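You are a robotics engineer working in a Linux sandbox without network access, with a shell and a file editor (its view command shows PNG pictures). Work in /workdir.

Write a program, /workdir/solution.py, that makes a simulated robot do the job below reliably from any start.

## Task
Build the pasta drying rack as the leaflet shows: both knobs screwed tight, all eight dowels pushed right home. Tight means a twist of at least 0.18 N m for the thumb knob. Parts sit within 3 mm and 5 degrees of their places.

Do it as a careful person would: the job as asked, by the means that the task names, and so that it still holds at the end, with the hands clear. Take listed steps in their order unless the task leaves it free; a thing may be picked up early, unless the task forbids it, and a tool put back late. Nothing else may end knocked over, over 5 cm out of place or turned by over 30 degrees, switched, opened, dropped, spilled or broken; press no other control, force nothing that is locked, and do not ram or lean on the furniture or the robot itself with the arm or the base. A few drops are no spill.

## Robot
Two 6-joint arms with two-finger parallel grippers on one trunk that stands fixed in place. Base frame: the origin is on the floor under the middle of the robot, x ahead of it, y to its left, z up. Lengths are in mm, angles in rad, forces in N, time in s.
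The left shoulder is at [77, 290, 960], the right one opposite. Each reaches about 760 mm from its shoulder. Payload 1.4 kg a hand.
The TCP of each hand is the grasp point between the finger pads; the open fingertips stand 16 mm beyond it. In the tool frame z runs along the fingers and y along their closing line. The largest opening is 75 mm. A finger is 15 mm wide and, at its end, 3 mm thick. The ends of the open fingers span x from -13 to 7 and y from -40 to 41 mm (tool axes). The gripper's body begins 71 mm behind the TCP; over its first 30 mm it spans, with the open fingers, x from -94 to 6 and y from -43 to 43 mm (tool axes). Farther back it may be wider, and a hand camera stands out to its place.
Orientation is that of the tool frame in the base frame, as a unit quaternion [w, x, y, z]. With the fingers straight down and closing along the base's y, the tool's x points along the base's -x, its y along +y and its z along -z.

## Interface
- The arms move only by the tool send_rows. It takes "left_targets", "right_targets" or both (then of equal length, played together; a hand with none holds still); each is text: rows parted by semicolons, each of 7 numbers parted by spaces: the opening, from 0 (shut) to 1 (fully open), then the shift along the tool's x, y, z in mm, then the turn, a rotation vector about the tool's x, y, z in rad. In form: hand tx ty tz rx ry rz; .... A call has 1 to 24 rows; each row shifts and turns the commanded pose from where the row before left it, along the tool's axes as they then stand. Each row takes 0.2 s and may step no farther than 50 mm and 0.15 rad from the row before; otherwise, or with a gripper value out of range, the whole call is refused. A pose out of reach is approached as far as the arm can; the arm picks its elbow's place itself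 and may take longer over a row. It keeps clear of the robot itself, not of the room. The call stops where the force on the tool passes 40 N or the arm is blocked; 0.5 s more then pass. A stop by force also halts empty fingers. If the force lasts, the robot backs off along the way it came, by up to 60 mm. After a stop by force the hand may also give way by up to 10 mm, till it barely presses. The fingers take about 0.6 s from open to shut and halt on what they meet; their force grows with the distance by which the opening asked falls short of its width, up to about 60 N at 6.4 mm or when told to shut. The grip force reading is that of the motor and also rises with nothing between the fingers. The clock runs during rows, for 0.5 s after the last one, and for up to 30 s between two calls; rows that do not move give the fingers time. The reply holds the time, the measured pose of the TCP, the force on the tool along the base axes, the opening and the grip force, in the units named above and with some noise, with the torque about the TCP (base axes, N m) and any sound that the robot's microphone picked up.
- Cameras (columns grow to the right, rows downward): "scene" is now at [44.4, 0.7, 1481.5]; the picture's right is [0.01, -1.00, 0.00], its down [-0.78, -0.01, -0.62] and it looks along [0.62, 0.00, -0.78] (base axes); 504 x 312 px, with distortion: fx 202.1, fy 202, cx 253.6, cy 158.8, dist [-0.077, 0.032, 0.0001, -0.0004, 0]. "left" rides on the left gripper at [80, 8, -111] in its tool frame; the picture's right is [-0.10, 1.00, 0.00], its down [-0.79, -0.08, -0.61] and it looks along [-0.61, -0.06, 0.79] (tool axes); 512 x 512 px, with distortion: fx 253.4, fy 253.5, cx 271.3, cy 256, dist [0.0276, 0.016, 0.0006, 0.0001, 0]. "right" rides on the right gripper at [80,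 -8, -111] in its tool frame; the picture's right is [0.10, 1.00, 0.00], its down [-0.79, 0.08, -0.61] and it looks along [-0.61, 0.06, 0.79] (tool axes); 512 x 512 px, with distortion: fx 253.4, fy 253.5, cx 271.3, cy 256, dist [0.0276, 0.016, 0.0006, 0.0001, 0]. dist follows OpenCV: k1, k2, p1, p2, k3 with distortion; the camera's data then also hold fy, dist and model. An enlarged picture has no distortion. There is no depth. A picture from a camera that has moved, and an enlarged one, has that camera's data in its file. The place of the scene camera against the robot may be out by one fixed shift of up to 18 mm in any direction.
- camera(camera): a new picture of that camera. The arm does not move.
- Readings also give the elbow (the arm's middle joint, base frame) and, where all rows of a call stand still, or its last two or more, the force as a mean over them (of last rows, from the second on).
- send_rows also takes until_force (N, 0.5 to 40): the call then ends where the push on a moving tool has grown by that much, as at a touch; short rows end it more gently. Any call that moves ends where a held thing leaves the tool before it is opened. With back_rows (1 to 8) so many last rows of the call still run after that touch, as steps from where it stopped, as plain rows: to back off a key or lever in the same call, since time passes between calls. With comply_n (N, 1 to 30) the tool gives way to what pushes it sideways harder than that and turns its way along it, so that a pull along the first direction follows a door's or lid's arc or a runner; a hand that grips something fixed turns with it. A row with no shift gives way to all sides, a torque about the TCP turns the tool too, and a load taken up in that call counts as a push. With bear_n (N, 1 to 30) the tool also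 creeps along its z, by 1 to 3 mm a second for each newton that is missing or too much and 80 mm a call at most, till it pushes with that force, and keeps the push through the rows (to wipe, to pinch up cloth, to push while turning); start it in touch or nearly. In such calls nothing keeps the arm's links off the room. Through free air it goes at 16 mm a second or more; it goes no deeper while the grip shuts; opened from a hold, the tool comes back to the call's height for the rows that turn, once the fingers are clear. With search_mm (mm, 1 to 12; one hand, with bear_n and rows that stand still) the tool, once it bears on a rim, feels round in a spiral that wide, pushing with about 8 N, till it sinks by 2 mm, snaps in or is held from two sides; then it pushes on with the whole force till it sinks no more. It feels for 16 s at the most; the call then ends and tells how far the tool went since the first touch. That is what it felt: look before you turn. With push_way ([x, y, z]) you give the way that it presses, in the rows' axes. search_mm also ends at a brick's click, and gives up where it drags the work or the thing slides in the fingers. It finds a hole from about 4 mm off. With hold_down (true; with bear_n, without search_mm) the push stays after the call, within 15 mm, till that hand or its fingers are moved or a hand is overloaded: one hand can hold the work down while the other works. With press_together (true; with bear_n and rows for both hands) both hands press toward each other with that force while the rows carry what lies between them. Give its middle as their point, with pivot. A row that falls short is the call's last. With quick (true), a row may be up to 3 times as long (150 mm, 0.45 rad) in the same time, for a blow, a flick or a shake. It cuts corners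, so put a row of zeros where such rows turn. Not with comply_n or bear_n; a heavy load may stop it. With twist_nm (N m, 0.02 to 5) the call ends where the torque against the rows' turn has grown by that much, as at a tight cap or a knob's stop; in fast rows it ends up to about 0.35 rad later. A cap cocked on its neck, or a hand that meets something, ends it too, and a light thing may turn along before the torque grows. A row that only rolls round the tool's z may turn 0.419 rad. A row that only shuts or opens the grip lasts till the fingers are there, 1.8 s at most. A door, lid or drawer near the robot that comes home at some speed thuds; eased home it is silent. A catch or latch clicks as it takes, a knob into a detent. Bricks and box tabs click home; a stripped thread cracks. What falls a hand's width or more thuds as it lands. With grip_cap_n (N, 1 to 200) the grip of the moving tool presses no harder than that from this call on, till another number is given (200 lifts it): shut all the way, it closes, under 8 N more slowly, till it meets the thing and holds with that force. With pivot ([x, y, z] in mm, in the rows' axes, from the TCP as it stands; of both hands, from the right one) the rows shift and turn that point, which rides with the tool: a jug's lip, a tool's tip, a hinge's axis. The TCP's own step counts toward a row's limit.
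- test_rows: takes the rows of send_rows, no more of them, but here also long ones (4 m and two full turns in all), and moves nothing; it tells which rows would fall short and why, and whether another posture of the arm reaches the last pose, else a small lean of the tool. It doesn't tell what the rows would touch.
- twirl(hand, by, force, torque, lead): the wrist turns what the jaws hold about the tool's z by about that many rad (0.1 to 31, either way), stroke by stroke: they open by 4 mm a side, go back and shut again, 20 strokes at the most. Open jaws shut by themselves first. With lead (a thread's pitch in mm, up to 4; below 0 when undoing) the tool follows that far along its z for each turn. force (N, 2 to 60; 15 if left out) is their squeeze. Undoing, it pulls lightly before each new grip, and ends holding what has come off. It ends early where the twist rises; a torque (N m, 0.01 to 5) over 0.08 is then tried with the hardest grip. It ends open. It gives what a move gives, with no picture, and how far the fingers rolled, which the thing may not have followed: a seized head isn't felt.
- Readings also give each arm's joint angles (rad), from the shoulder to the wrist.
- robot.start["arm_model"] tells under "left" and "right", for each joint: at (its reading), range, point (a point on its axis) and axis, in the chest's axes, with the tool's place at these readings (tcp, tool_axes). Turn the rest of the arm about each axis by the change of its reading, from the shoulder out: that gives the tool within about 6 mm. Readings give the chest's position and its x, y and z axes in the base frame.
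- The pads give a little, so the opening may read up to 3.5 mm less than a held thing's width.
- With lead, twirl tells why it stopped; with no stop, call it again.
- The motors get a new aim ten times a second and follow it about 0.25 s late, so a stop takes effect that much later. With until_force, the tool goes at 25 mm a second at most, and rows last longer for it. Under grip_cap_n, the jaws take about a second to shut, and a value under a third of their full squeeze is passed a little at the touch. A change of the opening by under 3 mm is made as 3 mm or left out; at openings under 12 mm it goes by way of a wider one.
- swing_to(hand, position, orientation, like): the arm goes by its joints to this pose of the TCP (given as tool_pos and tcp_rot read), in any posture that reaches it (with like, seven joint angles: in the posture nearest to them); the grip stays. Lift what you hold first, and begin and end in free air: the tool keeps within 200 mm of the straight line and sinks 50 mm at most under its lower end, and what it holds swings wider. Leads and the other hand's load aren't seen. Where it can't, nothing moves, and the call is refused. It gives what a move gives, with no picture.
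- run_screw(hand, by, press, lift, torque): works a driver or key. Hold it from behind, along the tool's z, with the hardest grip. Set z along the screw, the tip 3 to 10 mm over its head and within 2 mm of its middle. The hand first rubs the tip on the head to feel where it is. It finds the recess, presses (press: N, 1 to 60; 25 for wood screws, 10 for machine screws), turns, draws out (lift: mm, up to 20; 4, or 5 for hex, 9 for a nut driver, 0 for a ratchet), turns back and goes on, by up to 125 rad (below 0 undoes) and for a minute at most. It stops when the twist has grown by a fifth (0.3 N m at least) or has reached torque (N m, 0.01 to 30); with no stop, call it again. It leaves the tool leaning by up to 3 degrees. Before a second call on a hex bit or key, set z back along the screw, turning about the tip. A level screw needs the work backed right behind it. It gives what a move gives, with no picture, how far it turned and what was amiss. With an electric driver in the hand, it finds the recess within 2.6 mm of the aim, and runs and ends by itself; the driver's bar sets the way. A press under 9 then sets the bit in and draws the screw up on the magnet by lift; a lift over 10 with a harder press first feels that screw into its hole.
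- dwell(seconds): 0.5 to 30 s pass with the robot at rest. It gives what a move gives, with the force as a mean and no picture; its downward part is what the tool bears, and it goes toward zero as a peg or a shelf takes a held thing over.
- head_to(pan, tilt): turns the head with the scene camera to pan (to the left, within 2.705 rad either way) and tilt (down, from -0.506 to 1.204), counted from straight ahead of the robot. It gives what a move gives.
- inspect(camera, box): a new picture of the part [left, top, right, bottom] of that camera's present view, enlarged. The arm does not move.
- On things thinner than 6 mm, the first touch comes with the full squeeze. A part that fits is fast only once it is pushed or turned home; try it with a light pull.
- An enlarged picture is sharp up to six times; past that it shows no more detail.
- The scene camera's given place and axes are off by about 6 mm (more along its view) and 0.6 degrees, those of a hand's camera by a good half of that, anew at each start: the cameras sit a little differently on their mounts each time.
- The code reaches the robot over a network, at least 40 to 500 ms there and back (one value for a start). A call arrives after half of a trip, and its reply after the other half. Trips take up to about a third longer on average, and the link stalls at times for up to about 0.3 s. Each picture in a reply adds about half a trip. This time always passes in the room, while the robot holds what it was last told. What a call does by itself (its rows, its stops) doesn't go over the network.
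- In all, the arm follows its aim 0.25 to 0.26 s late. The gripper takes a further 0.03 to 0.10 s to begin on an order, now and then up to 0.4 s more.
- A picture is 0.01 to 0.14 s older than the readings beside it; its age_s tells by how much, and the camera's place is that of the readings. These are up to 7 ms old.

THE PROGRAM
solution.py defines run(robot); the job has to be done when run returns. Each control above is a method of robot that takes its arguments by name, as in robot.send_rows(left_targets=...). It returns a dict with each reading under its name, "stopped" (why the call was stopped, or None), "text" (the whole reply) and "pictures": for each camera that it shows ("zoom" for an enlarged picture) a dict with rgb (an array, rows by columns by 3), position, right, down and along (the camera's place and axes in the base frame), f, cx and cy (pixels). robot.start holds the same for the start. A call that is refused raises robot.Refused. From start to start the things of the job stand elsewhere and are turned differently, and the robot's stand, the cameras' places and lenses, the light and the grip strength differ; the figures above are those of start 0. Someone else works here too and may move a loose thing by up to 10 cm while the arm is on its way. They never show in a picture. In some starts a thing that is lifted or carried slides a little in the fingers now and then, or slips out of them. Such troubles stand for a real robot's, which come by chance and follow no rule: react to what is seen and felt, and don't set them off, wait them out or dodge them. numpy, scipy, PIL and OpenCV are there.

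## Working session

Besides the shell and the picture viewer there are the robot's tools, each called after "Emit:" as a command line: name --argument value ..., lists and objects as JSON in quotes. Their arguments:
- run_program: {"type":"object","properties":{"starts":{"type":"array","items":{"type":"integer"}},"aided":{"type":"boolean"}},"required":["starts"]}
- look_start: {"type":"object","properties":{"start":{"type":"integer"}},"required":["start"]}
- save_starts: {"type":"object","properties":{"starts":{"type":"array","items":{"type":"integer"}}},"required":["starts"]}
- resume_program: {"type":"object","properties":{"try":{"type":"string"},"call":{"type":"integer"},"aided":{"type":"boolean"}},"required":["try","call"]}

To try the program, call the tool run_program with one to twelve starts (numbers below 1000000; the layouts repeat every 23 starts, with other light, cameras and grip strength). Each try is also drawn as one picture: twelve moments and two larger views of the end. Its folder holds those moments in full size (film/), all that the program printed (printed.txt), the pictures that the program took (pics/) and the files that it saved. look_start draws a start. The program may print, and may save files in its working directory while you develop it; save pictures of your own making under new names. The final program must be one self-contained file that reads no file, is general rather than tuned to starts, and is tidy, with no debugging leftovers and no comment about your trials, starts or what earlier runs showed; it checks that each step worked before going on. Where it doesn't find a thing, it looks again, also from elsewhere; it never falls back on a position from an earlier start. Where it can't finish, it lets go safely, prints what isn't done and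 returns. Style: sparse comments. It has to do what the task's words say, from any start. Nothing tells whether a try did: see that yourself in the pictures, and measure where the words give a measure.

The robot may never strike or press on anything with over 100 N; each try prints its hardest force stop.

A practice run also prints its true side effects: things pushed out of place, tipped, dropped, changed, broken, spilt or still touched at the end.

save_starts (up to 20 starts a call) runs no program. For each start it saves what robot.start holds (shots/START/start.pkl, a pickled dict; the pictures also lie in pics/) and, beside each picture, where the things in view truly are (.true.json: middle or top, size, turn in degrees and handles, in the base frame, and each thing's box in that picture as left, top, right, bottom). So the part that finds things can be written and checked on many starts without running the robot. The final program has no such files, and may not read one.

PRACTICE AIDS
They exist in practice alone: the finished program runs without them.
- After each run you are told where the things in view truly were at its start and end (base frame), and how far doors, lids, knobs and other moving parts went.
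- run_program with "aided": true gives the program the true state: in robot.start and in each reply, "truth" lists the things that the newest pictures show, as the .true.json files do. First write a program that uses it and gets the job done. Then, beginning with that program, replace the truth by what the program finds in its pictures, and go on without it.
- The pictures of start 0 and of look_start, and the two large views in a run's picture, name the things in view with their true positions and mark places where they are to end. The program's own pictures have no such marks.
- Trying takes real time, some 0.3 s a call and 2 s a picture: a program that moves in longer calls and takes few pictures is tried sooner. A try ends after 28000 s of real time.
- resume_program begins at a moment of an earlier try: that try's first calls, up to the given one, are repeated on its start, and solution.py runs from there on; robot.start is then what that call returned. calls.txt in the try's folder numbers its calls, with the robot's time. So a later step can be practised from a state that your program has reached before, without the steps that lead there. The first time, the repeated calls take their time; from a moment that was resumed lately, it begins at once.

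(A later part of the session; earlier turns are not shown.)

```bash
cd /workdir; ls; ls src dev; wc -l src/*
```

```text
bak
ck
dev
pics
runs
shots
solution.py
src
start0
tab.py
dev:
__pycache__
cal0.py
cal1.py
cal2.py
cal3.py
cal_006_start1.pkl
dbg.py
ed.py
exp.py
fingers.py
fr1.py
fr2.py
kin.py
mont.py
plot.py
reach.py
rect.py
show.py
vis0.py

src:
__pycache__
a_geometry.py
b_shapes.py
c_picture.py
d_model.py
e_fit.py
f_find.py
g_motion.py
h_scene.py
i_hand.py
j_feed.py
k_build.py
      0 src/__pycache__
    134 src/a_geometry.py
    223 src/b_shapes.py
     98 src/c_picture.py
    315 src/d_model.py
    176 src/e_fit.py
    110 src/f_find.py
    237 src/g_motion.py
    189 src/h_scene.py
    103 src/i_hand.py
     67 src/j_feed.py
    136 src/k_build.py
   1788 total
```

```bash
cd /workdir/src; cat a_*.py b_*.py c_*.py
```

```text
import cv2
import numpy as np
from scipy.sparse.csgraph import dijkstra
from scipy.spatial import ConvexHull
from scipy.spatial.distance import cdist
from scipy.spatial.transform import Rotation

EX, EY, EZ = np.eye(3)
DEG = np.pi / 180


def unit(v):
    v = np.asarray(v, float)
    return v / np.maximum(np.linalg.norm(v, axis=-1, keepdims=True), 1e-9)


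def skew(v):
    return np.array([[0, -v[2], v[1]], [v[2], 0, -v[0]], [-v[1], v[0], 0]], float)


def rot(v):
    return cv2.Rodrigues(np.asarray(v, float).reshape(3, 1))[0]


def rotvec(R):
    w = np.array([R[2, 1] - R[1, 2], R[0, 2] - R[2, 0], R[1, 0] - R[0, 1]]) / 2
    s, c = np.linalg.norm(w), (np.trace(R) - 1) / 2
    if s > 1e-6:
        return w * np.arctan2(s, c) / s
    return w if c > 0 else cv2.Rodrigues(R)[0].ravel()


def from_quaternion(q):
    q = unit(q)
    K = skew(q[1:])
    return np.eye(3) + 2 * q[0] * K + 2 * K @ K


def orthonormal(M):
    u, _, vt = np.linalg.svd(np.asarray(M, float))
    return u @ vt


def pose(R=None, p=(0, 0, 0)):
    X = np.eye(4)
    if R is not None:
        X[:3, :3] = R
    X[:3, 3] = p
    return X


def shift(*p):
    return pose(None, p[0] if len(p) == 1 else p)


def flat(p, yaw=0.0):
    return pose(rot(EZ * yaw), p)


def turn_about(point, w):
    R = rot(w)
    return pose(R, point - R @ point)


def inv(X):
    return pose(X[:3, :3].T, -X[:3, :3].T @ X[:3, 3])


def apply(X, P):
    return np.asarray(P, float) @ X[:3, :3].T + X[:3, 3]


def adjoint(X):
    """Maps a twist (shift, turn) in the axes of X to one about the origin of the outer frame."""
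    A = np.zeros((6, 6))
    A[:3, :3] = A[3:, 3:] = X[:3, :3]
    A[:3, 3:] = skew(X[:3, 3]) @ X[:3, :3]
    return A


def gap(A, B):
    """Shift and turn that lead from pose A to pose B, in the outer axes."""
    return B[:3, 3] - A[:3, 3], rotvec(B[:3, :3] @ A[:3, :3].T)


def between(A, B, t):
    d, w = gap(A, B)
    return pose(rot(w * t) @ A[:3, :3], A[:3, 3] + d * t)


def heading(X):
    return np.arctan2(X[1, 0], X[0, 0])


def wrap(angle, period):
    return (angle + period / 2) % period - period / 2


def lean(X):
    return np.arccos(np.clip(X[2, 2], -1, 1))


def tool_axes(yaw, pitch, roll=0.0):
    """Fingers along the heading yaw and pitch below level; at roll 0 they close level, camera beneath."""
    return rot(EZ * yaw) @ rot(EY * (pitch + np.pi / 2)) @ rot(EZ * roll)


def corners(lo, hi):
    return np.array([[x, y, z] for x in (lo[0], hi[0]) for y in (lo[1], hi[1]) for z in (lo[2], hi[2])], float)


def planes_of(points):
    return np.unique(ConvexHull(points).equations.round(5), axis=0)


def box_planes(lo, hi):
    return np.vstack([np.c_[np.eye(3), -np.asarray(hi, float)], np.c_[-np.eye(3), np.asarray(lo, float)]])


def behind(P, eye, planes, grow):
    """Which points the convex solid, grown by so much, hides from the eye."""
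    at_p = P @ planes[:, :3].T + planes[:, 3] - grow
    rate = (planes[:, :3] @ eye + planes[:, 3] - grow) - at_p
    t = -at_p / np.where(np.abs(rate) < 1e-9, 1e-9, rate)
    enter = np.where(rate < 0, t, 0).max(1)
    leave = np.where(rate >= 0, t, 1).min(1)
    return leave > np.maximum(enter, 0)


def box_distance(P, X, lo, hi):
    """Signed distance of points from a box that stands at pose X."""
    p = (P - X[:3, 3]) @ X[:3, :3]
    d = np.maximum(lo - p, p - hi)
    return np.linalg.norm(np.maximum(d, 0), axis=-1) + np.minimum(d.max(-1), 0)
from a_geometry import *

# Sizes of the kit in mm.
BOARD = np.array([320.0, 840.0, 12.0])
FOOT = np.array([250.0, 120.0, 20.0])
BEAM = np.array([240.0, 44.0, 30.0])
POST_SPAN = 100.0
SOCKET, BEVEL = 16.4, 1.0
TENON, POST_TOP, STUD_TOP = 18.0, 188.0, 224.0
HOLES = (63.0, 21.0, -21.0, -63.0)
DOWEL_R, DOWEL_HALF, DOWEL_REST, HOLE_DEPTH = 6.0, 75.0, 14.0, 20.0
KNOB_H, THREAD_TURNS = 17.0, 5.5


class Edges:
    """Collects outline samples: place, direction, way into the surface, and the model's own doubt."""

    def __init__(self, eye, step):
        self.eye, self.step, self.rows = eye, step, []

    def add(self, P, along, inward, doubt):
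        row = np.zeros((len(P), 10))
        row[:, :3], row[:, 3:6], row[:, 6:9], row[:, 9] = P, along, inward, doubt
        self.rows.append(row)

    def points(self, a, b):
        n = int(np.clip(np.linalg.norm(b - a) / self.step, 2, 400))
        return a + (b - a) * ((np.arange(n) + 0.5) / n)[:, None]

    def line(self, a, b, inward, doubt=0.1):
        a, b = np.asarray(a, float), np.asarray(b, float)
        self.add(self.points(a, b), unit(b - a), inward, doubt)

    def box(self, lo, hi, round_r=0.0, keep=lambda axis, middle: True, doubt=0.1):
        ends, E = np.array([lo, hi], float), np.eye(3)
        for axis in range(3):
            i, j = (axis + 1) % 3, (axis + 2) % 3
            for si in (0, 1):
                for sj in (0, 1):
                    a, b = ends.copy()
                    a[i] = b[i] = ends[si, i]
                    a[j] = b[j] = ends[sj, j]
                    ni, nj = E[i] * (2 * si - 1), E[j] * (2 * sj - 1)
                    sight = self.eye - a
                    sees_i, sees_j = sight @ ni > 0, sight @ nj > 0
                    if not (sees_i or sees_j) or not keep(axis, (a + b) / 2):
                        continue
                    if sees_i and sees_j:
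                        out, extra = unit(ni + nj), round_r * 0.4
                    else:
                        out, extra = unit(np.cross(E[axis], sight)), 0.0
                        out = out * np.sign(out @ (ni + nj))
                    inset = (out - ni - nj) * round_r
                    self.line(a + inset, b + inset, -out if sees_i != sees_j else nj - ni, doubt + extra)

    def ring(self, centre, normal, radius, hole=False, doubt=0.1):
        """The rim of a round face, or of a hole in a face; from behind, a face shows only its near half."""
        centre, normal = np.asarray(centre, float), np.asarray(normal, float)
        facing = (self.eye - centre) @ normal > 0
        if hole and not facing:
            return
        u = unit(np.cross(normal, [0.3, 0.5, 0.8]))
        n = int(np.clip(2 * np.pi * radius / self.step, 8, 120))
        t = np.arange(n)[:, None] * 2 * np.pi / n
        out = u * np.cos(t) + np.cross(normal, u) * np.sin(t)
        if not facing:
            out = out[out @ unit(self.eye - centre) > 0.25]
        inward = out if hole else -out if facing else -normal
        self.add(centre + out * radius, np.cross(normal, out), inward, doubt)

    def rod(self, a, b, radius, doubt=0.1):
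        a, b = np.asarray(a, float), np.asarray(b, float)
        axis = unit(b - a)
        sight = self.eye - a
        sight = sight - axis * (sight @ axis)
        c = min(radius / max(np.linalg.norm(sight), 1e-6), 1.0)
        for side in (-1, 1):
            out = unit(sight) * c + side * np.cross(axis, unit(sight)) * np.sqrt(1 - c * c)
            self.line(a + out * radius, b + out * radius, -out, doubt)


class Shape:
    """Boxes serve for clearance, solids for hiding, outline() for fitting to pictures."""
    colour, boxes, solids, exposed, weight, middle = None, (), (), False, 0.0, (0, 0, 0)
    width, opening = 0.0, 0.0

    def __init__(self):
        self.boxes = [(np.array(lo, float), np.array(hi, float)) for lo, hi in self.boxes]
        self.solids = self.solids or [box_planes(lo, hi) for lo, hi in self.boxes]
        self.corners = np.vstack([corners(lo, hi) for lo, hi in self.boxes])

    def outline(self, e):
        pass

    def centre_line(self, near):
        """Points of it that end midway between the pads when it is gripped near there."""
        return [near * EX + EX * along for along in (-5, 5)]

    def balls(self):
        found = []
        for lo, hi in self.boxes:
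            cell = np.clip(np.min(hi - lo), 8, 16)
            count = np.ceil((hi - lo) / cell - 0.01).astype(int)
            size = (hi - lo) / count
            grid = np.stack(np.meshgrid(*map(np.arange, count), indexing="ij"), -1).reshape(-1, 3)
            found.append(np.c_[lo + (grid + 0.5) * size, np.full(len(grid), size.max() * 0.55)])
        return np.vstack(found)


def prism(axis, start, end, radius):
    t = np.arange(12) * np.pi / 6
    planes = np.zeros((14, 4))
    planes[:12, (axis + 1) % 3], planes[:12, (axis + 2) % 3], planes[:12, 3] = np.cos(t), np.sin(t), -radius * 0.96
    planes[12:, axis], planes[12:, 3] = (1, -1), (-end, start)
    return planes


class Board(Shape):
    """Origin in the middle of its top; x points away from the robot."""
    colour = "blue"
    boxes = [(-BOARD * [0.5, 0.5, 1], BOARD * [0.5, 0.5, 0])]

    def outline(self, e):
        for s in (-1, 1):
            x, y = s * BOARD[0] / 2, s * BOARD[1] / 2
            e.line([x, 40 - BOARD[1] / 2, 0], [x, BOARD[1] / 2 - 40, 0], -s * EX, 0.8)
            e.line([40 - BOARD[0] / 2, y, 0], [BOARD[0] / 2 - 40, y, 0], -s * EY, 0.8)


class Foot(Shape):
    """Origin in its middle; x runs along it."""
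    colour = "red"
    boxes = [(-FOOT / 2, FOOT / 2)]

    def outline(self, e):
        e.box(-FOOT / 2, FOOT / 2)
        if e.eye[2] > FOOT[2] / 2:
            for x in (-POST_SPAN, POST_SPAN):
                for out in (EX, -EX, EY, -EY):
                    middle = np.array([x, 0, FOOT[2] / 2]) + out * (SOCKET / 2 + BEVEL)
                    if (e.eye - middle) @ (EZ - out) > 0:
                        middle = middle - (out + EZ) * BEVEL
                    half = np.cross(EZ, out) * SOCKET * 0.42
                    e.line(middle - half, middle + half, out, 0.2)


class Beam(Shape):
    """Origin in its middle; x runs along it, z along the studs' holes."""
    colour, weight, width, opening = "red", 1.8, BEAM[1], 70.0
    boxes = [(-BEAM / 2, BEAM / 2)]

    def outline(self, e):
        e.box(-BEAM / 2, BEAM / 2)
        for s in (-1, 1):
            for x in HOLES:
                e.ring([x, s * BEAM[1] / 2, 0], s * EY, 7.0, hole=True, doubt=0.45)
            for x in (-POST_SPAN, POST_SPAN):
                e.ring([x, 0, s * BEAM[2] / 2], s * EZ, 3.3, hole=True)


class Post(Shape):
    """Origin at the tenon's end; z runs up to the stud."""
    colour, weight, middle, width, opening = "wood", 0.7, (0, 0, 105), 24.0, 50.0
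    boxes = [((-8, -8, 0), (8, 8, TENON)), ((-12, -12, TENON), (12, 12, POST_TOP)),
             ((-3, -3, POST_TOP), (3, 3, STUD_TOP))]
    solids = [box_planes((-7.6, -7.6, 0.3), (7.6, 7.6, TENON)),
              box_planes((-11.4, -11.4, TENON + 0.6), (11.4, 11.4, POST_TOP - 0.6)), prism(2, POST_TOP, STUD_TOP - 1, 2.6)]

    def centre_line(self, near):
        return [near * EZ + EZ * along for along in (-5, 5)]

    def outline(self, e):
        e.box(*self.boxes[0], 0.8, lambda axis, middle: middle[2] < TENON - 1)
        e.box(*self.boxes[1], 1.5)
        e.rod(EZ * (POST_TOP + 2), EZ * (STUD_TOP - 1.5), 2.8, 0.25)


class Dowel(Shape):
    """Origin in its middle; x runs along it."""
    colour, weight, width, opening = "wood", 0.1, 2 * DOWEL_R, 30.0
    boxes = [((-DOWEL_HALF, -DOWEL_R, -DOWEL_R), (DOWEL_HALF, DOWEL_R, DOWEL_R))]
    solids = [prism(0, 0.6 - DOWEL_HALF, DOWEL_HALF - 0.6, DOWEL_R - 0.2)]

    def outline(self, e):
        e.rod(EX * (2 - DOWEL_HALF), EX * (DOWEL_HALF - 2), DOWEL_R)
        for s in (-1, 1):
            e.ring(s * EX * (DOWEL_HALF - 0.6), s * EX, DOWEL_R - 0.3, doubt=0.3)


class Knob(Shape):
    """Origin in the middle of its underside."""
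    colour, weight, middle, width, opening = "dark", 0.1, (0, 0, 8), 31.0, 50.0
    boxes = [((-15, -15, 0), (15, 15, KNOB_H))]
    solids = [prism(2, 0.3, 13, 14.3), prism(2, 13, KNOB_H - 0.3, 11.4)]

    def centre_line(self, near):
        return [EZ * 2, EZ * 12]

    def outline(self, e):
        e.ring(EZ * KNOB_H, EZ, 11.6, doubt=0.3)
        e.ring(EZ * 13.5, EZ, 14.6, doubt=0.4)
        e.ring(EZ * 0, -EZ, 15.2, doubt=0.6)
        e.rod(EZ * 1, EZ * 12, 15.4, 0.6)


class Fingers(Shape):
    """The open fingers as their own camera sees them, in the tool frame."""
    colour, exposed = "dark", True
    boxes = [((-30, -40, -40), (6, 40, 16))]

    def outline(self, e):
        for s in (-1, 1):
            for a, b, inward in (((8.55, 39.3, 8.7), (8.55, 41.9, -6), -s * EY), ((8.55, 43.5, -15), (8.55, 53.85, -40), -s * EY),
                                 ((-10.4, 37.13, 7), (-32.9, 37.13, -26), EX)):
                e.line(np.multiply(a, (1, s, 1)), np.multiply(b, (1, s, 1)), inward, 0.05)


class Holder(Shape):
    boxes = [((-16.5, -16.5, 0), (16.5, 16.5, 16))]


class Rest(Shape):
    boxes = [((-57, -22, 0), (-47, 22, 12)), ((47, -22, 0), (57, 22, 12))]
from b_shapes import *

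BOARD_HUE = np.array([-0.19, 0.18])


def soft(x):
    return 1 / (1 + np.exp(-np.clip(x, -20, 20)))


def hues(rgb, cast=(0.0, 0.0)):
    log = np.log(rgb + 5)
    return log[..., 0] - log[..., 1] - cast[0], log[..., 2] - log[..., 1] - cast[1]


def likeness(rgb, colour, cast):
    """How well pixels suit a material, from 0 to 1."""
    u, v = hues(rgb, cast)
    if colour == "blue":
        return soft((v - u - 0.16) / 0.04)
    if colour == "red":
        return soft((u - 0.17) / 0.04) * soft((u + 0.9 * v - 0.03) / 0.03)
    if colour == "wood":
        return soft((u - v - 0.33) / 0.05) * soft((0.04 - u - 0.9 * v) / 0.03)
    if colour == "grey":
        return soft((0.2 - u + v) / 0.04) * soft((0.16 + u - v) / 0.04)
    return soft((105 - rgb.max(-1)) / 9) * soft((0.42 - u + v) / 0.05) * soft((0.36 + u - v) / 0.05)


def colour_cast(rgb):
    """The camera's cast, judged from the largest bluish patch, which is the board."""
    smooth = cv2.blur(rgb, (3, 3))
    u, v = hues(smooth)
    mask = (v - u > 0.09) & (smooth[..., 1] > 70) & (smooth.max(-1) < 250)
    count, labels, stats, _ = cv2.connectedComponentsWithStats(mask.astype(np.uint8), connectivity=4)
    if count < 2 or stats[1:, 4].max() < 1500:
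        return None
    mask = labels == 1 + stats[1:, 4].argmax()
    mask &= v - u >= np.median((v - u)[mask])
    return np.array([np.median(u[mask]), np.median(v[mask])]) - BOARD_HUE * 1.08


def camera_pose(picture):
    return pose(orthonormal(np.array([picture["right"], picture["down"], picture["along"]]).T), picture["position"])


class View:
    def __init__(self, picture, camera):
        self.rgb = np.ascontiguousarray(picture["rgb"], np.float32)
        self.size = np.array(self.rgb.shape[1::-1])
        self.f = np.array([picture["f"], picture.get("fy") or picture["f"]], float)
        self.c = np.array([picture["cx"], picture["cy"]], float)
        self.dist = np.zeros(5)
        if picture.get("dist") is not None:
            self.dist[:len(picture["dist"])] = picture["dist"][:5]
        self.camera = camera

    def project(self, P):
        """Pixels and depths of points."""
        p = apply(inv(self.camera.pose()), P)
        z = np.maximum(p[..., 2], 1e-3)
        x, y = np.clip(p[..., 0] / z, -50, 50), np.clip(p[..., 1] / z, -50, 50)
        k1, k2, p1, p2, k3 = self.dist
        r = np.minimum(x * x + y * y, 3)
        g = 1 + r * (k1 + r * (k2 + r * k3))
        xy = np.stack([x * g + 2 * p1 * x * y + p2 * (r + 2 * x * x), y * g + p1 * (r + 2 * y * y) + 2 * p2 * x * y], -1)
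        return xy * self.f + self.c, p[..., 2]

    def shows(self, P, border=4):
        uv, depth = self.project(P)
        return (depth > 20) & (uv > border).all(-1) & (uv < self.size - 1 - border).all(-1)

    def on_level(self, uv, z):
        K = np.array([[self.f[0], 0, self.c[0]], [0, self.f[1], self.c[1]], [0, 0, 1]])
        xy = cv2.undistortPoints(np.asarray(uv, float).reshape(-1, 1, 2), K, self.dist).reshape(-1, 2)
        C = self.camera.pose()
        rays = np.c_[xy, np.ones(len(xy))] @ C[:3, :3].T
        return C[:3, 3] + rays * ((z - C[2, 3]) / rays[:, 2])[:, None]

    def sample(self, uv):
        uv = np.clip(uv, -10, 5000).astype(np.float32)
        return cv2.remap(self.rgb, uv[..., 0], uv[..., 1], cv2.INTER_LINEAR, borderMode=cv2.BORDER_REPLICATE)

    def profiles(self, uv, normal, reach, colour):
        """Edge strength along each normal from -reach to reach: raw, and weighed by the colour on the inner side."""
        steps = np.arange(-reach - 3, reach + 4.0)
        tangent = normal[:, ::-1] * [-1, 1]
        rgb = sum(self.sample((uv + k * tangent)[:, None] + steps[:, None] * normal[:, None]) for k in (-2, -1, 0, 1, 2)) / 5
        rise = np.linalg.norm(rgb[:, 4:-2] - rgb[:, 2:-4], axis=2) / 2
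        strength = np.maximum(rise - 1.2, 0) / (rgb[:, 3:-3].mean(2) + 25)
        strength = strength / (strength + 0.045)
        inner = rgb[:, 1:-5] if colour != "dark" else rgb[:, :-6]
        suits = likeness(inner, colour, self.camera.cast)
        if colour != "blue":
            suits = np.maximum(suits, 0.6 * soft((45 - inner.max(-1)) / 6))
        if colour in ("red", "wood"):
            u, v = hues(inner, self.camera.cast)
            suits = np.maximum(suits, 0.5 * soft((u - v - 0.2) / 0.05))
        return rise, strength * (0.3 + 0.7 * suits)
```

```bash
cd /workdir/src; cat d_*.py e_*.py
```

```text
from c_picture import *

JOINTS = [0, 1, 3, 4, 5, 6]
FULL_OPEN = 75.0


class Filter:
    """One Kalman filter for the errors of arms, cameras and parts together."""

    def __init__(self):
        self.P, self.owners, self.version = np.zeros((0, 0)), [], 0

    def add(self, owner, sigmas):
        n, m = len(self.P), len(sigmas)
        self.P = np.pad(self.P, (0, m))
        self.P[n:, n:] = np.diag(np.square(sigmas))
        self.owners.append(owner)
        return slice(n, n + m)

    def correct(self, delta):
        for owner in self.owners:
            owner.correct(delta[owner.index])
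        self.version += 1

    def snapshot(self):
        return self.P.copy(), [(owner.value.copy(), owner.parent) for owner in self.owners]

    def restore(self, snapshot):
        self.P = snapshot[0].copy()
        for owner, (value, parent) in zip(self.owners, snapshot[1]):
            owner.value, owner.parent = value.copy(), parent
        self.version += 1

    def root(self):
        scale = np.sqrt(np.diag(self.P) + 1e-14)
        w, V = np.linalg.eigh(self.P / np.outer(scale, scale))
        return scale[:, None] * V * np.sqrt(np.maximum(w, 0))

    def measure(self, H, residual, sigma):
        H = np.atleast_2d(H)
        gain = self.P @ H.T @ np.linalg.inv(H @ self.P @ H.T + np.eye(len(H)) * sigma ** 2)
        self.correct(gain @ np.atleast_1d(residual))
        self.P -= gain @ H @ self.P
        self.P = (self.P + self.P.T) / 2


def spread(shifts, degrees):
    return np.r_[np.broadcast_to(shifts, 3), np.broadcast_to(degrees, 3) * DEG]


class Body:
    """A rigid thing whose pose is held relative to what carries it."""

    def __init__(self, filt, parent, local, sigmas, shape=None, name=""):
        self.filter, self.parent, self.value, self.shape, self.name = filt, parent, local.copy(), shape, name
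        self.index = filt.add(self, sigmas)
        self.cast, self.known, self.fitted = np.zeros(2), True, False

    def correct(self, d):
        self.value = self.value @ pose(rot(d[3:]), d[:3])

    def pose(self):
        return self.value if self.parent is None else self.parent.pose() @ self.value

    def point(self, *p):
        return apply(self.pose(), p or (0, 0, 0))

    def jacobian(self):
        J = np.zeros((6, len(self.filter.P))) if self.parent is None else self.parent.jacobian()
        J[:, self.index] += adjoint(self.pose())
        return J

    def carried_by(self, other):
        return other in (self, self.parent) or (isinstance(self.parent, Body) and self.parent.carried_by(other))

    def relabel(self, symmetry):
        """Turns its own axes by one of its symmetries."""
        A, P = adjoint(inv(symmetry)), self.filter.P
        P[self.index, :] = A @ P[self.index, :]
        P[:, self.index] = P[:, self.index] @ A.T
        self.value = self.value @ symmetry

    def attach(self, parent):
        X, P = self.pose(), self.filter.P
        rows = adjoint(inv(X)) @ (self.jacobian() - parent.jacobian())
        P[self.index, :] = rows @ P
        P[:, self.index] = P @ rows.T
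        self.parent, self.value = parent, inv(parent.pose()) @ X

    def place(self, parent, local, sigmas):
        """Forgets what was known of its pose."""
        P = self.filter.P
        P[self.index, :] = P[:, self.index] = 0
        P[self.index, self.index] = np.diag(np.square(sigmas))
        self.parent, self.value, self.known = parent, local.copy(), True

    def loosen(self, sigmas, frame=None):
        """Admits that it may have moved; sigmas count in its own axes or in those of a pose in the base frame."""
        A = np.eye(6) if frame is None else adjoint(inv(self.pose()) @ frame)
        self.filter.P[self.index, self.index] += A @ np.diag(np.square(sigmas)) @ A.T

    def pin(self, point, way, level, sigma):
        """Tells the filter where one of its points lies along a direction of what carries it."""
        local_way = self.value[:3, :3].T @ way
        H = np.zeros(len(self.filter.P))
        H[self.index] = np.r_[local_way, np.cross(point, local_way)]
        self.filter.measure(H, level - apply(self.value, point) @ way, sigma)

    def doubt(self, other, point):
        """Covariance of one of its points relative to another body, in the base axes."""
        J = self.jacobian() - other.jacobian()
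        H = J[:3] - skew(self.point(*point)) @ J[3:]
        return H @ self.filter.P @ H.T


FINGER = [
    [(6, 0, 16), (-7, 0, 16), (6, 2.5, 16), (-7, 2.5, 16), (6, 0, -7), (-29, 0, -7), (6, 7.5, -7), (-24, 7.5, -7)],
    [(6, 0, -7), (-29, 0, -7), (6, 7.5, -7), (-24, 7.5, -7), (7, 0, -52), (-62, 0, -52), (7, 23.5, -52), (-55, 23.5, -52)],
    corners((-94, 0, -68), (8, 23.5, -48)),
]
FINGER_BALLS = np.array([
    (3.5, 1.4, 13.5, 2.4), (-4.5, 1.4, 13.5, 2.4), (3, 2, 7, 3), (-3, 2, 7, 3), (-11, 2, 7, 3), (2, 3, -1, 3.8), (-8, 3, -1, 3.8),
    (-18, 3, -1, 3.8), (1, 4.5, -10, 5), (-12, 4.5, -10, 5), (-25, 4.5, -10, 5), (-1, 7, -22, 7.5), (-16, 7, -22, 7.5),
    (-31, 7, -22, 7.5), (-3, 10, -38, 10.5), (-24, 10, -38, 10.5), (-45, 10, -38, 10.5), (-5, 12, -56, 13),
    (-30, 12, -56, 13), (-56, 12, -56, 13), (-82, 12, -58, 13)])
PALM = ((-94, -46, -101), (9, 46, -58))
HAND_BALLS = np.array(
    [(x, y, z, 17) for x in (-80, -56, -30, -6) for y in (-31, -10, 10, 31) for z in (-73, -88)]
    + [(-44, 0, z, 37) for z in (-115, -140, -166)] + [(x, 0, -119, 12) for x in (0, 15, 30, 45, 60)] + [(86, 0, -119, 26)], float)
MASSES = (1.4, 1.0, 0.45, 0.4, 0.75)
STIFFNESS = np.array([80, 80, 80, 10, 10, 10.0])
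FRICTION = 0.6 * DEG


class Arm:
    """Kinematics of one arm, with its joint offsets, sag, base play and a little unexplained wander."""
    WANDER = np.array([0.07, 0.05, 0.05, 0.09, 0.14, 0.2]) * DEG

    def __init__(self, filt, start, side):
        self.filter, self.side, self.sign = filt, side, 1 if side == "right" else -1
        self.parent = self.held = None
        model = start["arm_model"][side]
        chest = pose(orthonormal(np.array(start["chest axes"]).T), start["chest position"])
        self.at, self.range = np.array(model["at"])[JOINTS], np.array(model["range"])[JOINTS]
        self.points = apply(chest, np.array(model["point"])[JOINTS])
        self.axes = unit(np.array(model["axis"])[JOINTS] @ chest[:3, :3].T)
        self.tool = chest @ pose(orthonormal(np.array(model["tool_axes"]).T), model["tcp"])
        self.value = np.r_[np.zeros(11), 0.04 * DEG, 0.3 * DEG, 0.12 * DEG, np.zeros(6)]
        self.index = filt.add(self, np.r_[5, 5, 5, np.array([0.8, 0.8, 1, 1.5, 1.5, 2, 2, 2, 0.04, 0.3, 0.05]) * DEG, self.WANDER])
        self.measure_links()
        self.q, self.slack, self.width, self.read_pose, self.cached = self.at.copy(), 0.0, FULL_OPEN, self.tool, None
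        self.read(start)
        self.aim, self.opening = self.read_pose, min(self.width / FULL_OPEN, 1.0)
        self.mount = inv(self.tool) @ camera_pose(start["pictures"][side])
        self.camera = Body(filt, self, self.mount, spread((2.1, 2.1, 3.7), 0.25), name=side)
        self.fingers = Body(filt, self, np.eye(4), spread(0.25, 0), Fingers(), "fingers")
        self.finger_solids = [(s, planes_of(np.array(piece, float) * [1, s, 1])) for piece in FINGER for s in (-1, 1)]

    def stand(self):
        """How far the whole arm is truly shifted and tilted from where its readings put it."""
        return shift(self.value[:3]) @ turn_about(self.points[0], np.r_[self.value[3:5], 0])

    def frames(self, Q):
        """Displacement of each link from its place at the start, for rows of joint angles."""
        Q = np.atleast_2d(Q) - self.at
        G, out = self.stand(), np.empty((len(Q), 6, 4, 4))
        for j in range(6):
            K, t = skew(self.axes[j]), Q[:, j, None, None]
            step = np.zeros((len(Q), 4, 4))
            step[:, :3, :3] = np.eye(3) + np.sin(t) * K + (1 - np.cos(t)) * (K @ K)
            step[:, :3, 3], step[:, 3, 3] = self.points[j] - step[:, :3, :3] @ self.points[j], 1
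            out[:, j] = G = G @ step
        return out

    def fk(self, q):
        return self.frames(q)[0, 5] @ self.tool

    def as_read(self, q):
        """The pose that the robot reckons for these joint angles."""
        return inv(self.stand()) @ self.fk(q)

    def motors_for(self, read_pose):
        return self.ik(self.stand() @ read_pose)[0]

    def joints(self, q):
        G = self.frames(q)[0]
        return np.einsum("jab,jb->ja", G[:, :3, :3], self.points) + G[:, :3, 3], np.einsum("jab,jb->ja", G[:, :3, :3], self.axes)

    def measure_links(self):
        zero = np.array([0, 0, np.pi / 2, 0, np.pi / 2, 0])
        P, A = self.joints(zero)
        X, G = self.fk(zero), self.frames(zero)[0]
        self.base = flat(P[0] * [1, 1, 0], np.arctan2(-A[1][0], A[1][1]))
        wrist = P[5] + A[5] * ((P[4] - P[5]) @ A[5])
        self.wrist_in_tool, self.zero_axes = apply(inv(X), wrist), self.base[:3, :3].T @ X[:3, :3]
        self.shoulder, elbow, bend, tip = apply(inv(self.base), [P[1], P[2], P[3], wrist])[:, ::2]
        self.links = [np.linalg.norm(elbow - self.shoulder), np.linalg.norm(bend - elbow), np.linalg.norm(tip - bend)]
        self.crank = np.arctan2(*(bend - elbow)[::-1])
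        runs = [(1, P[1], P[2], 48, 6), (2, P[2] + EZ * 45, P[3], 44, 6), (3, P[3], P[4], 38, 2)]
        self.link_balls = [(j, apply(inv(G[j]), np.linspace(a, b, n)), r) for j, a, b, r, n in runs]
        self.link_solids = [(1, inv(G[1]), box_planes(P[1] - 48, P[2] + 48)), (2, inv(G[2]), box_planes(P[2] - 45, P[3] + 42)),
                            (3, inv(G[3]), box_planes(P[3] - 36, P[4] + 36))]

    def ik(self, X):
        """Joint angles for tool poses (elbow up), and the least margin to a limit in rad; below 0 if out of reach."""
        X = inv(self.stand() @ self.base) @ np.asarray(X)
        R = X[..., :3, :3]
        W = R @ self.wrist_in_tool + X[..., :3, 3]
        yaw = np.arctan2(W[..., 1], W[..., 0])
        M = R @ self.zero_axes.T
        c, s = np.cos(yaw)[..., None], np.sin(yaw)[..., None]
        ahead, across = c * M[..., 0, :] + s * M[..., 1, :], c * M[..., 1, :] - s * M[..., 0, :]
        dip = np.arctan2(-M[..., 2, 0], ahead[..., 0])
        x = np.hypot(W[..., 0], W[..., 1]) - self.links[2] * np.cos(dip) - self.shoulder[0]
        z = W[..., 2] + self.links[2] * np.sin(dip) - self.shoulder[1]
        a, b = self.links[:2]
        cosine = (x * x + z * z - a * a - b * b) / (2 * a * b)
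        bend = np.arccos(np.clip(cosine, -1, 1))
        upper = np.arctan2(x, z) - np.arctan2(b * np.sin(bend), a + b * np.cos(bend))
        elbow = bend + self.crank
        Q = np.stack([self.sign * yaw, upper, elbow, dip + np.pi / 2 - upper - elbow,
                      np.pi / 2 - self.sign * np.arcsin(np.clip(across[..., 0], -1, 1)),
                      self.sign * np.arctan2(-across[..., 2], across[..., 1])], -1)
        room = np.minimum(Q - self.range[:, 0], self.range[:, 1] - Q)
        room[..., 4] -= 0.1
        return Q, np.minimum(room.min(-1), np.where(cosine < 1, (bend - 0.3) / 2, 0.85 - cosine))

    def torques(self, q, force, point):
        P, A = self.joints(q)
        return (A * np.cross(point - P, force)).sum(1) / 1000

    def error_terms(self, q, load=0.0):
        """The joints' errors are this matrix times the arm's parameters."""
        P, A = self.joints(q)
        centres = np.vstack([(P[1:5] + P[2:6]) / 2, apply(self.fk(q), (-30, 0, -100))])
        torque = np.array([sum(-0.00981 * MASSES[k] * A[j] @ np.cross(centres[k] - P[j], EZ) for k in range(max(j - 1, 0), 5))
                           for j in range(6)]) + load
        big = np.arange(6) < 3
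        return np.c_[np.eye(6), (torque - [0, 8, 6, 0, 0, 0]) * big, torque * ~big, np.eye(6)[0] * self.slack, np.eye(6)]

    def errors(self, q, load=0.0):
        return self.error_terms(q, load) @ self.value[5:]

    def load(self):
        """The torques that the surroundings put on the joints, judged from how far these trail their aim."""
        lag = self.lag()
        return -STIFFNESS * (lag - np.clip(lag, -FRICTION, FRICTION))

    def lag(self):
        return self.motors_for(self.aim) - self.motors_for(self.read_pose)

    def read(self, reply):
        self.width = reply[self.side + "_grip_width"]
        self.moved_to(np.array(reply[self.side + "_joint angles"])[JOINTS],
                      pose(from_quaternion(reply[self.side + "_tcp_rot"]), reply[self.side + "_tool_pos"]))

    def read_camera(self, picture):
        X = camera_pose(picture) @ inv(self.mount)
        self.moved_to(self.q + self.motors_for(X) - self.motors_for(self.read_pose), X)

    def moved_to(self, q, read_pose):
        self.slack = np.clip(self.slack - (q[0] - self.q[0]) / (0.2 * DEG) * (abs(q[0] - self.q[0]) > 0.0015), -1, 1)
        moved = np.abs(q - self.q).max()
        if moved > 0.0025:
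            self.wander(np.exp(-0.02 - moved / 0.25))
        self.q, self.read_pose, self.cached = q, read_pose, None

    def wander(self, keep, scale=1.0):
        P, part = self.filter.P, slice(self.index.stop - 6, self.index.stop)
        P[part, :] *= keep
        P[:, part] *= keep
        P[part, part] += np.diag((self.WANDER * scale) ** 2 * (1 - keep ** 2))
        self.value[-6:] *= keep
        self.cached = None

    def correct(self, d):
        self.value = self.value + d

    def state(self):
        if self.cached is None:
            self.cached = {"terms": self.error_terms(self.q, self.load()), "rest": inv(self.as_read(self.q)) @ self.read_pose, "version": None}
        if self.cached["version"] != self.filter.version:
            q = self.q + self.cached["terms"] @ self.value[5:]
            self.cached.update(version=self.filter.version, q=q, pose=self.fk(q) @ self.cached["rest"], joints=self.joints(q))
        return self.cached

    def pose(self):
        return self.state()["pose"]

    def true_q(self):
        return self.state()["q"]

    def jacobian(self):
        P, A = self.state()["joints"]
        J = np.zeros((6, len(self.filter.P)))
        J[:, self.index] = np.c_[adjoint(shift(P[0]))[:, :5], np.vstack([np.cross(P, A).T, A.T]) @ self.state()["terms"]]
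        return J

    def solids(self):
        """Convex pieces as (pose, planes, doubt in mm)."""
        X, G = self.pose(), self.frames(self.true_q())[0]
        found = [(X @ shift(0, s * self.width / 2, 0), planes, 1.5) for s, planes in self.finger_solids]
        found += [(X, box_planes(*PALM), 2), (X @ shift(-44, 0, 0), prism(2, -200, -100, 36), 2)]
        camera = [(X @ shift(0, -4 * self.sign, 0), box_planes((-15, -8, -128), (75, 8, -108)), 0),
                  (self.camera.pose(), box_planes((-14, -14, -27), (14, 14, 1)), 0)]
        return found, camera + [(G[j] @ rest, planes, 3) for j, rest, planes in self.link_solids]

    def balls(self, Q, width, load=None):
        """Centres (postures, balls, 3) and radii of balls that cover the arm, the hand and its load."""
        G = self.frames(Q)
        fingers = FINGER_BALLS + [0, width / 2, 0, 0]
        hand = np.vstack([HAND_BALLS, fingers, fingers * [1, -1, 1, 1]] + ([] if load is None else [load]))
        groups = self.link_balls + [(5, apply(self.tool, hand[:, :3]), hand[:, 3])]
        centres = [points @ G[:, j, :3, :3].transpose(0, 2, 1) + G[:, j, None, :3, 3] for j, points, _ in groups]
        return np.concatenate(centres, 1), np.concatenate([np.broadcast_to(r, len(points)) for _, points, r in groups])
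from d_model import *

SAMPLE_PX = 7.0


class World:
    """What is known of the robot and the parts, and how pictures improve it."""

    def __init__(self, start):
        self.filter = Filter()
        self.arms = {side: Arm(self.filter, start, side) for side in ("left", "right")}
        self.head = None
        self.bodies = []
        self.rng = np.random.default_rng(0)

    def add(self, name, shape, parent, local, sigmas):
        self.bodies.append(Body(self.filter, parent, local, sigmas, shape, name))
        return self.bodies[-1]

    def read(self, reply):
        for arm in self.arms.values():
            arm.read(reply)

    def occluders(self, camera, without=None):
        found = [(b.pose(), planes, -0.25) for b in self.bodies if b.known and b is not without for planes in b.shape.solids]
        for arm in self.arms.values():
            hand, rest = arm.solids()
            own = arm.camera is camera
            if arm is not without:
                found += [(X, planes, doubt if own else doubt + 2) for X, planes, doubt in hand + ([] if own else rest)]
        return found

    def hidden(self, eye, P, occluders):
        out = np.zeros(len(P), bool)
        for X, planes, grow in occluders:
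            back = inv(X)
            out |= behind(apply(back, P), apply(back, eye), planes, grow)
        return out

    def samples(self, view, bodies):
        """Visible outline samples of the bodies, with their rows in the filter."""
        camera = view.camera
        eye, C, camera_rows = camera.point(), camera.pose(), camera.jacobian()
        parts = []
        for k, body in enumerate(bodies):
            X = body.pose()
            local_eye = apply(inv(X), eye)
            near = max(min(box_distance(local_eye, np.eye(4), lo, hi) for lo, hi in body.shape.boxes), 90)
            edges = Edges(local_eye, SAMPLE_PX * near / view.f[0])
            body.shape.outline(edges)
            if edges.rows:
                rows = np.vstack(edges.rows)
                rows = np.c_[apply(X, rows[:, :3]), rows[:, 3:6] @ X[:3, :3].T, rows[:, 6:9] @ X[:3, :3].T, rows[:, 9:],
                             np.full(len(rows), k), np.full(len(rows), edges.step)]
                parts.append(rows[view.shows(rows[:, :3])])
        rows = np.vstack(parts + [np.zeros((0, 12))])
        if not bodies[0].shape.exposed:
            rows = rows[~self.hidden(eye, rows[:, :3], self.occluders(camera))]
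        P = rows[:, :3]
        uv, depth = view.project(P)
        along = (view.project(P + rows[:, 3:6] * 0.1)[0] - uv) * 10
        normal = unit(along[:, ::-1] * [-1, 1])
        normal *= np.where(((view.project(P + rows[:, 6:9] * 0.1)[0] - uv) * normal).sum(1) > 0, -1, 1)[:, None]
        slope = np.stack([((view.project(P + e * 0.1)[0] - uv) * normal).sum(1) * 10 for e in np.eye(3)], 1)
        twist_rows, owner = np.c_[slope, np.cross(P, slope)], rows[:, 10].astype(int)
        H = np.zeros((len(P), len(self.filter.P)))
        for k in np.unique(owner):
            H[owner == k] = twist_rows[owner == k] @ (bodies[k].jacobian() - camera_rows)
        sigma = np.hypot(0.3, rows[:, 9] * view.f[0] / depth)
        share = np.minimum(np.linalg.norm(along, axis=1) * rows[:, 11] / SAMPLE_PX, 1)
        return {"uv": uv, "normal": normal, "H": H, "sigma": sigma, "share": share, "owner": owner, "P": P}

    def responses(self, view, bodies, s, reach):
        rise, score = np.zeros((2, len(s["uv"]), 2 * reach + 1), np.float32)
        for k in np.unique(s["owner"]):
            mine = s["owner"] == k
            rise[mine], score[mine] = view.profiles(s["uv"][mine], s["normal"][mine], reach, bodies[k].shape.colour)
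        return rise, score

    def search(self, views, bodies, root):
        """A wide search over the likeliest errors; returns the best one in units of the filter's root."""
        sets = [self.samples(view, bodies) for view in views]
        B = np.vstack([s["H"] for s in sets]) @ root
        if len(B) < 8:
            return np.zeros(len(root))
        share = np.concatenate([s["share"] for s in sets])
        _, size, axes = np.linalg.svd(B * np.sqrt(share / share.sum())[:, None], full_matrices=False)
        axes = axes[:int(np.clip((size > 0.35).sum(), 1, 12))]
        B = B @ axes.T
        typical = np.percentile(np.linalg.norm(B, axis=1), 85)
        if typical < 1.0:
            return np.zeros(len(root))
        reach = int(np.clip(3.2 * typical + 3, 6, 110))
        score = np.vstack([self.responses(view, bodies, s, reach)[1] for view, s in zip(views, sets)])
        score *= (score >= cv2.dilate(score, np.ones((1, 3)))) * share[:, None]
        keep = self.rng.permutation(len(B))[:450]
        B, score, rows = B[keep], score[keep], np.arange(len(keep))
        worth = np.clip(share.sum() / 1.5, 12, 90) / share[keep].sum()
        best, width = np.zeros((1, len(axes))), 1.3
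        for _ in range(9):
            blur = max(typical * width * 0.17, 1.0)
            offsets = np.arange(-int(2.5 * blur), int(2.5 * blur) + 1)
            field = np.zeros_like(score)
            for k in offsets[::max(1, int(blur / 4))]:
                wide = cv2.dilate(score, np.ones((1, max(1, int(blur / 4)) | 1))) if blur >= 8 else score
                np.maximum(field, np.roll(wide, k, 1) * np.float32(np.exp(-0.5 * (k / blur) ** 2)), out=field)
            field[:, [0, -1]] = 0
            step = self.rng.standard_normal((1200, len(axes))) * width * self.rng.uniform(0.3, 1.2, (1200, 1))
            step *= self.rng.random(step.shape) < 0.7
            tried = np.vstack([best, best[self.rng.integers(len(best), size=1200)] + step])
            at = np.clip(tried @ B.T + reach + 0.5, 0, 2 * reach).astype(int)
            merit = field[rows, at].sum(1) * worth - 0.3 * (tried ** 2).sum(1)
            best, width = tried[np.argsort(-merit)[:12]], max(width * 0.62, 0.7 / typical)
        return best[0] @ axes

    def matches(self, view, bodies, reach):
        """Samples with the offset of the nearest good edge and its strength."""
        s = self.samples(view, bodies)
        rise, score = self.responses(view, bodies, s, reach + 1)
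        offsets = np.arange(-reach, reach + 1)
        peak = (rise[:, 1:-1] >= rise[:, :-2]) & (rise[:, 1:-1] > rise[:, 2:])
        merit = peak * score[:, 1:-1] * np.exp(-0.5 * (offsets / np.hypot(0.45 * reach, s["sigma"])[:, None]) ** 2)
        at, rows = merit.argmax(1), np.arange(len(merit))
        a, b, c = rise[rows, at], rise[rows, at + 1], rise[rows, at + 2]
        s["offset"] = offsets[at] + np.clip(0.5 * (a - c) / np.minimum(a - 2 * b + c, -1e-6), -0.5, 0.5)
        s["strength"] = score[rows, at + 1] * (merit[rows, at] > 0)
        return s

    def solve(self, views, bodies):
        root = self.filter.root()
        total = self.search(views, bodies, root)
        self.filter.correct(root @ total)
        for reach, slack in ((5, 1.5), (4, 0.8), (3, 0.3), (3, 0.0)):
            sets = [self.matches(view, bodies, reach) for view in views]
            s = {key: np.concatenate([one[key] for one in sets]) for key in sets[0]}
            B, step = s["H"] @ root, np.zeros(len(root))
            for _ in range(3):
                miss = (s["offset"] - B @ step) / (s["sigma"] + slack)
                weight = 0.12 * s["share"] * np.clip(s["strength"] / 0.5, 0, 1) ** 2 / s["sigma"] ** 2 / (1 + (miss / 1.8) ** 2) ** 2
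                A = np.eye(len(root)) + (B.T * weight) @ B
                step = np.linalg.solve(A, B.T @ (weight * s["offset"]) - total)
            self.filter.correct(root @ step)
            total += step
        good = np.clip((s["strength"] - 0.1) / 0.2, 0, 1) * (np.abs(s["offset"] - B @ step) < 0.8 + 1.3 * s["sigma"])
        seen = np.bincount(s["owner"], s["share"], len(bodies))
        agree = np.bincount(s["owner"], s["share"] * good, len(bodies)) / np.maximum(seen, 1e-6)
        return root @ np.linalg.solve(A, root.T), dict(zip(bodies, zip(agree, seen))), np.linalg.norm(total)

    def fit(self, views, bodies=None, least=0.45):
        """Fits the model to pictures of one moment. Returns (share of outline found, samples in view) for each body."""
        bodies = [b for b in bodies or self.bodies if b.known and b.shape.colour]
        before, report = self.filter.snapshot(), {}
        while bodies:
            P, verdict, self.surprise = self.solve(views, bodies)
            report.update(verdict)
            doubtful = [b for b in bodies if verdict[b][0] < least and verdict[b][1] > 3]
            if not doubtful:
                self.filter.P = P
                break
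            self.filter.restore(before)
            worst = min(verdict[b][0] for b in doubtful)
            bodies = [b for b in bodies if verdict[b][1] > 0 and not (b in doubtful and verdict[b][0] < worst + 0.15)]
        return report

    def fit_best(self, views, bodies, changes, edge=3.0):
        """Fits after each of the changes and keeps the best outcome; a later one has to be clearly better."""
        before, best = self.filter.snapshot(), None
        for change in changes:
            self.filter.restore(before)
            change()
            report = self.fit(views, bodies)
            merit = sum((agree - 0.5) * seen for agree, seen in report.values())
            if best is None or merit > best[0] + edge + 0.02 * abs(best[0]):
                best = merit, report, self.filter.snapshot()
        self.filter.restore(best[2])
        return best[1]
```

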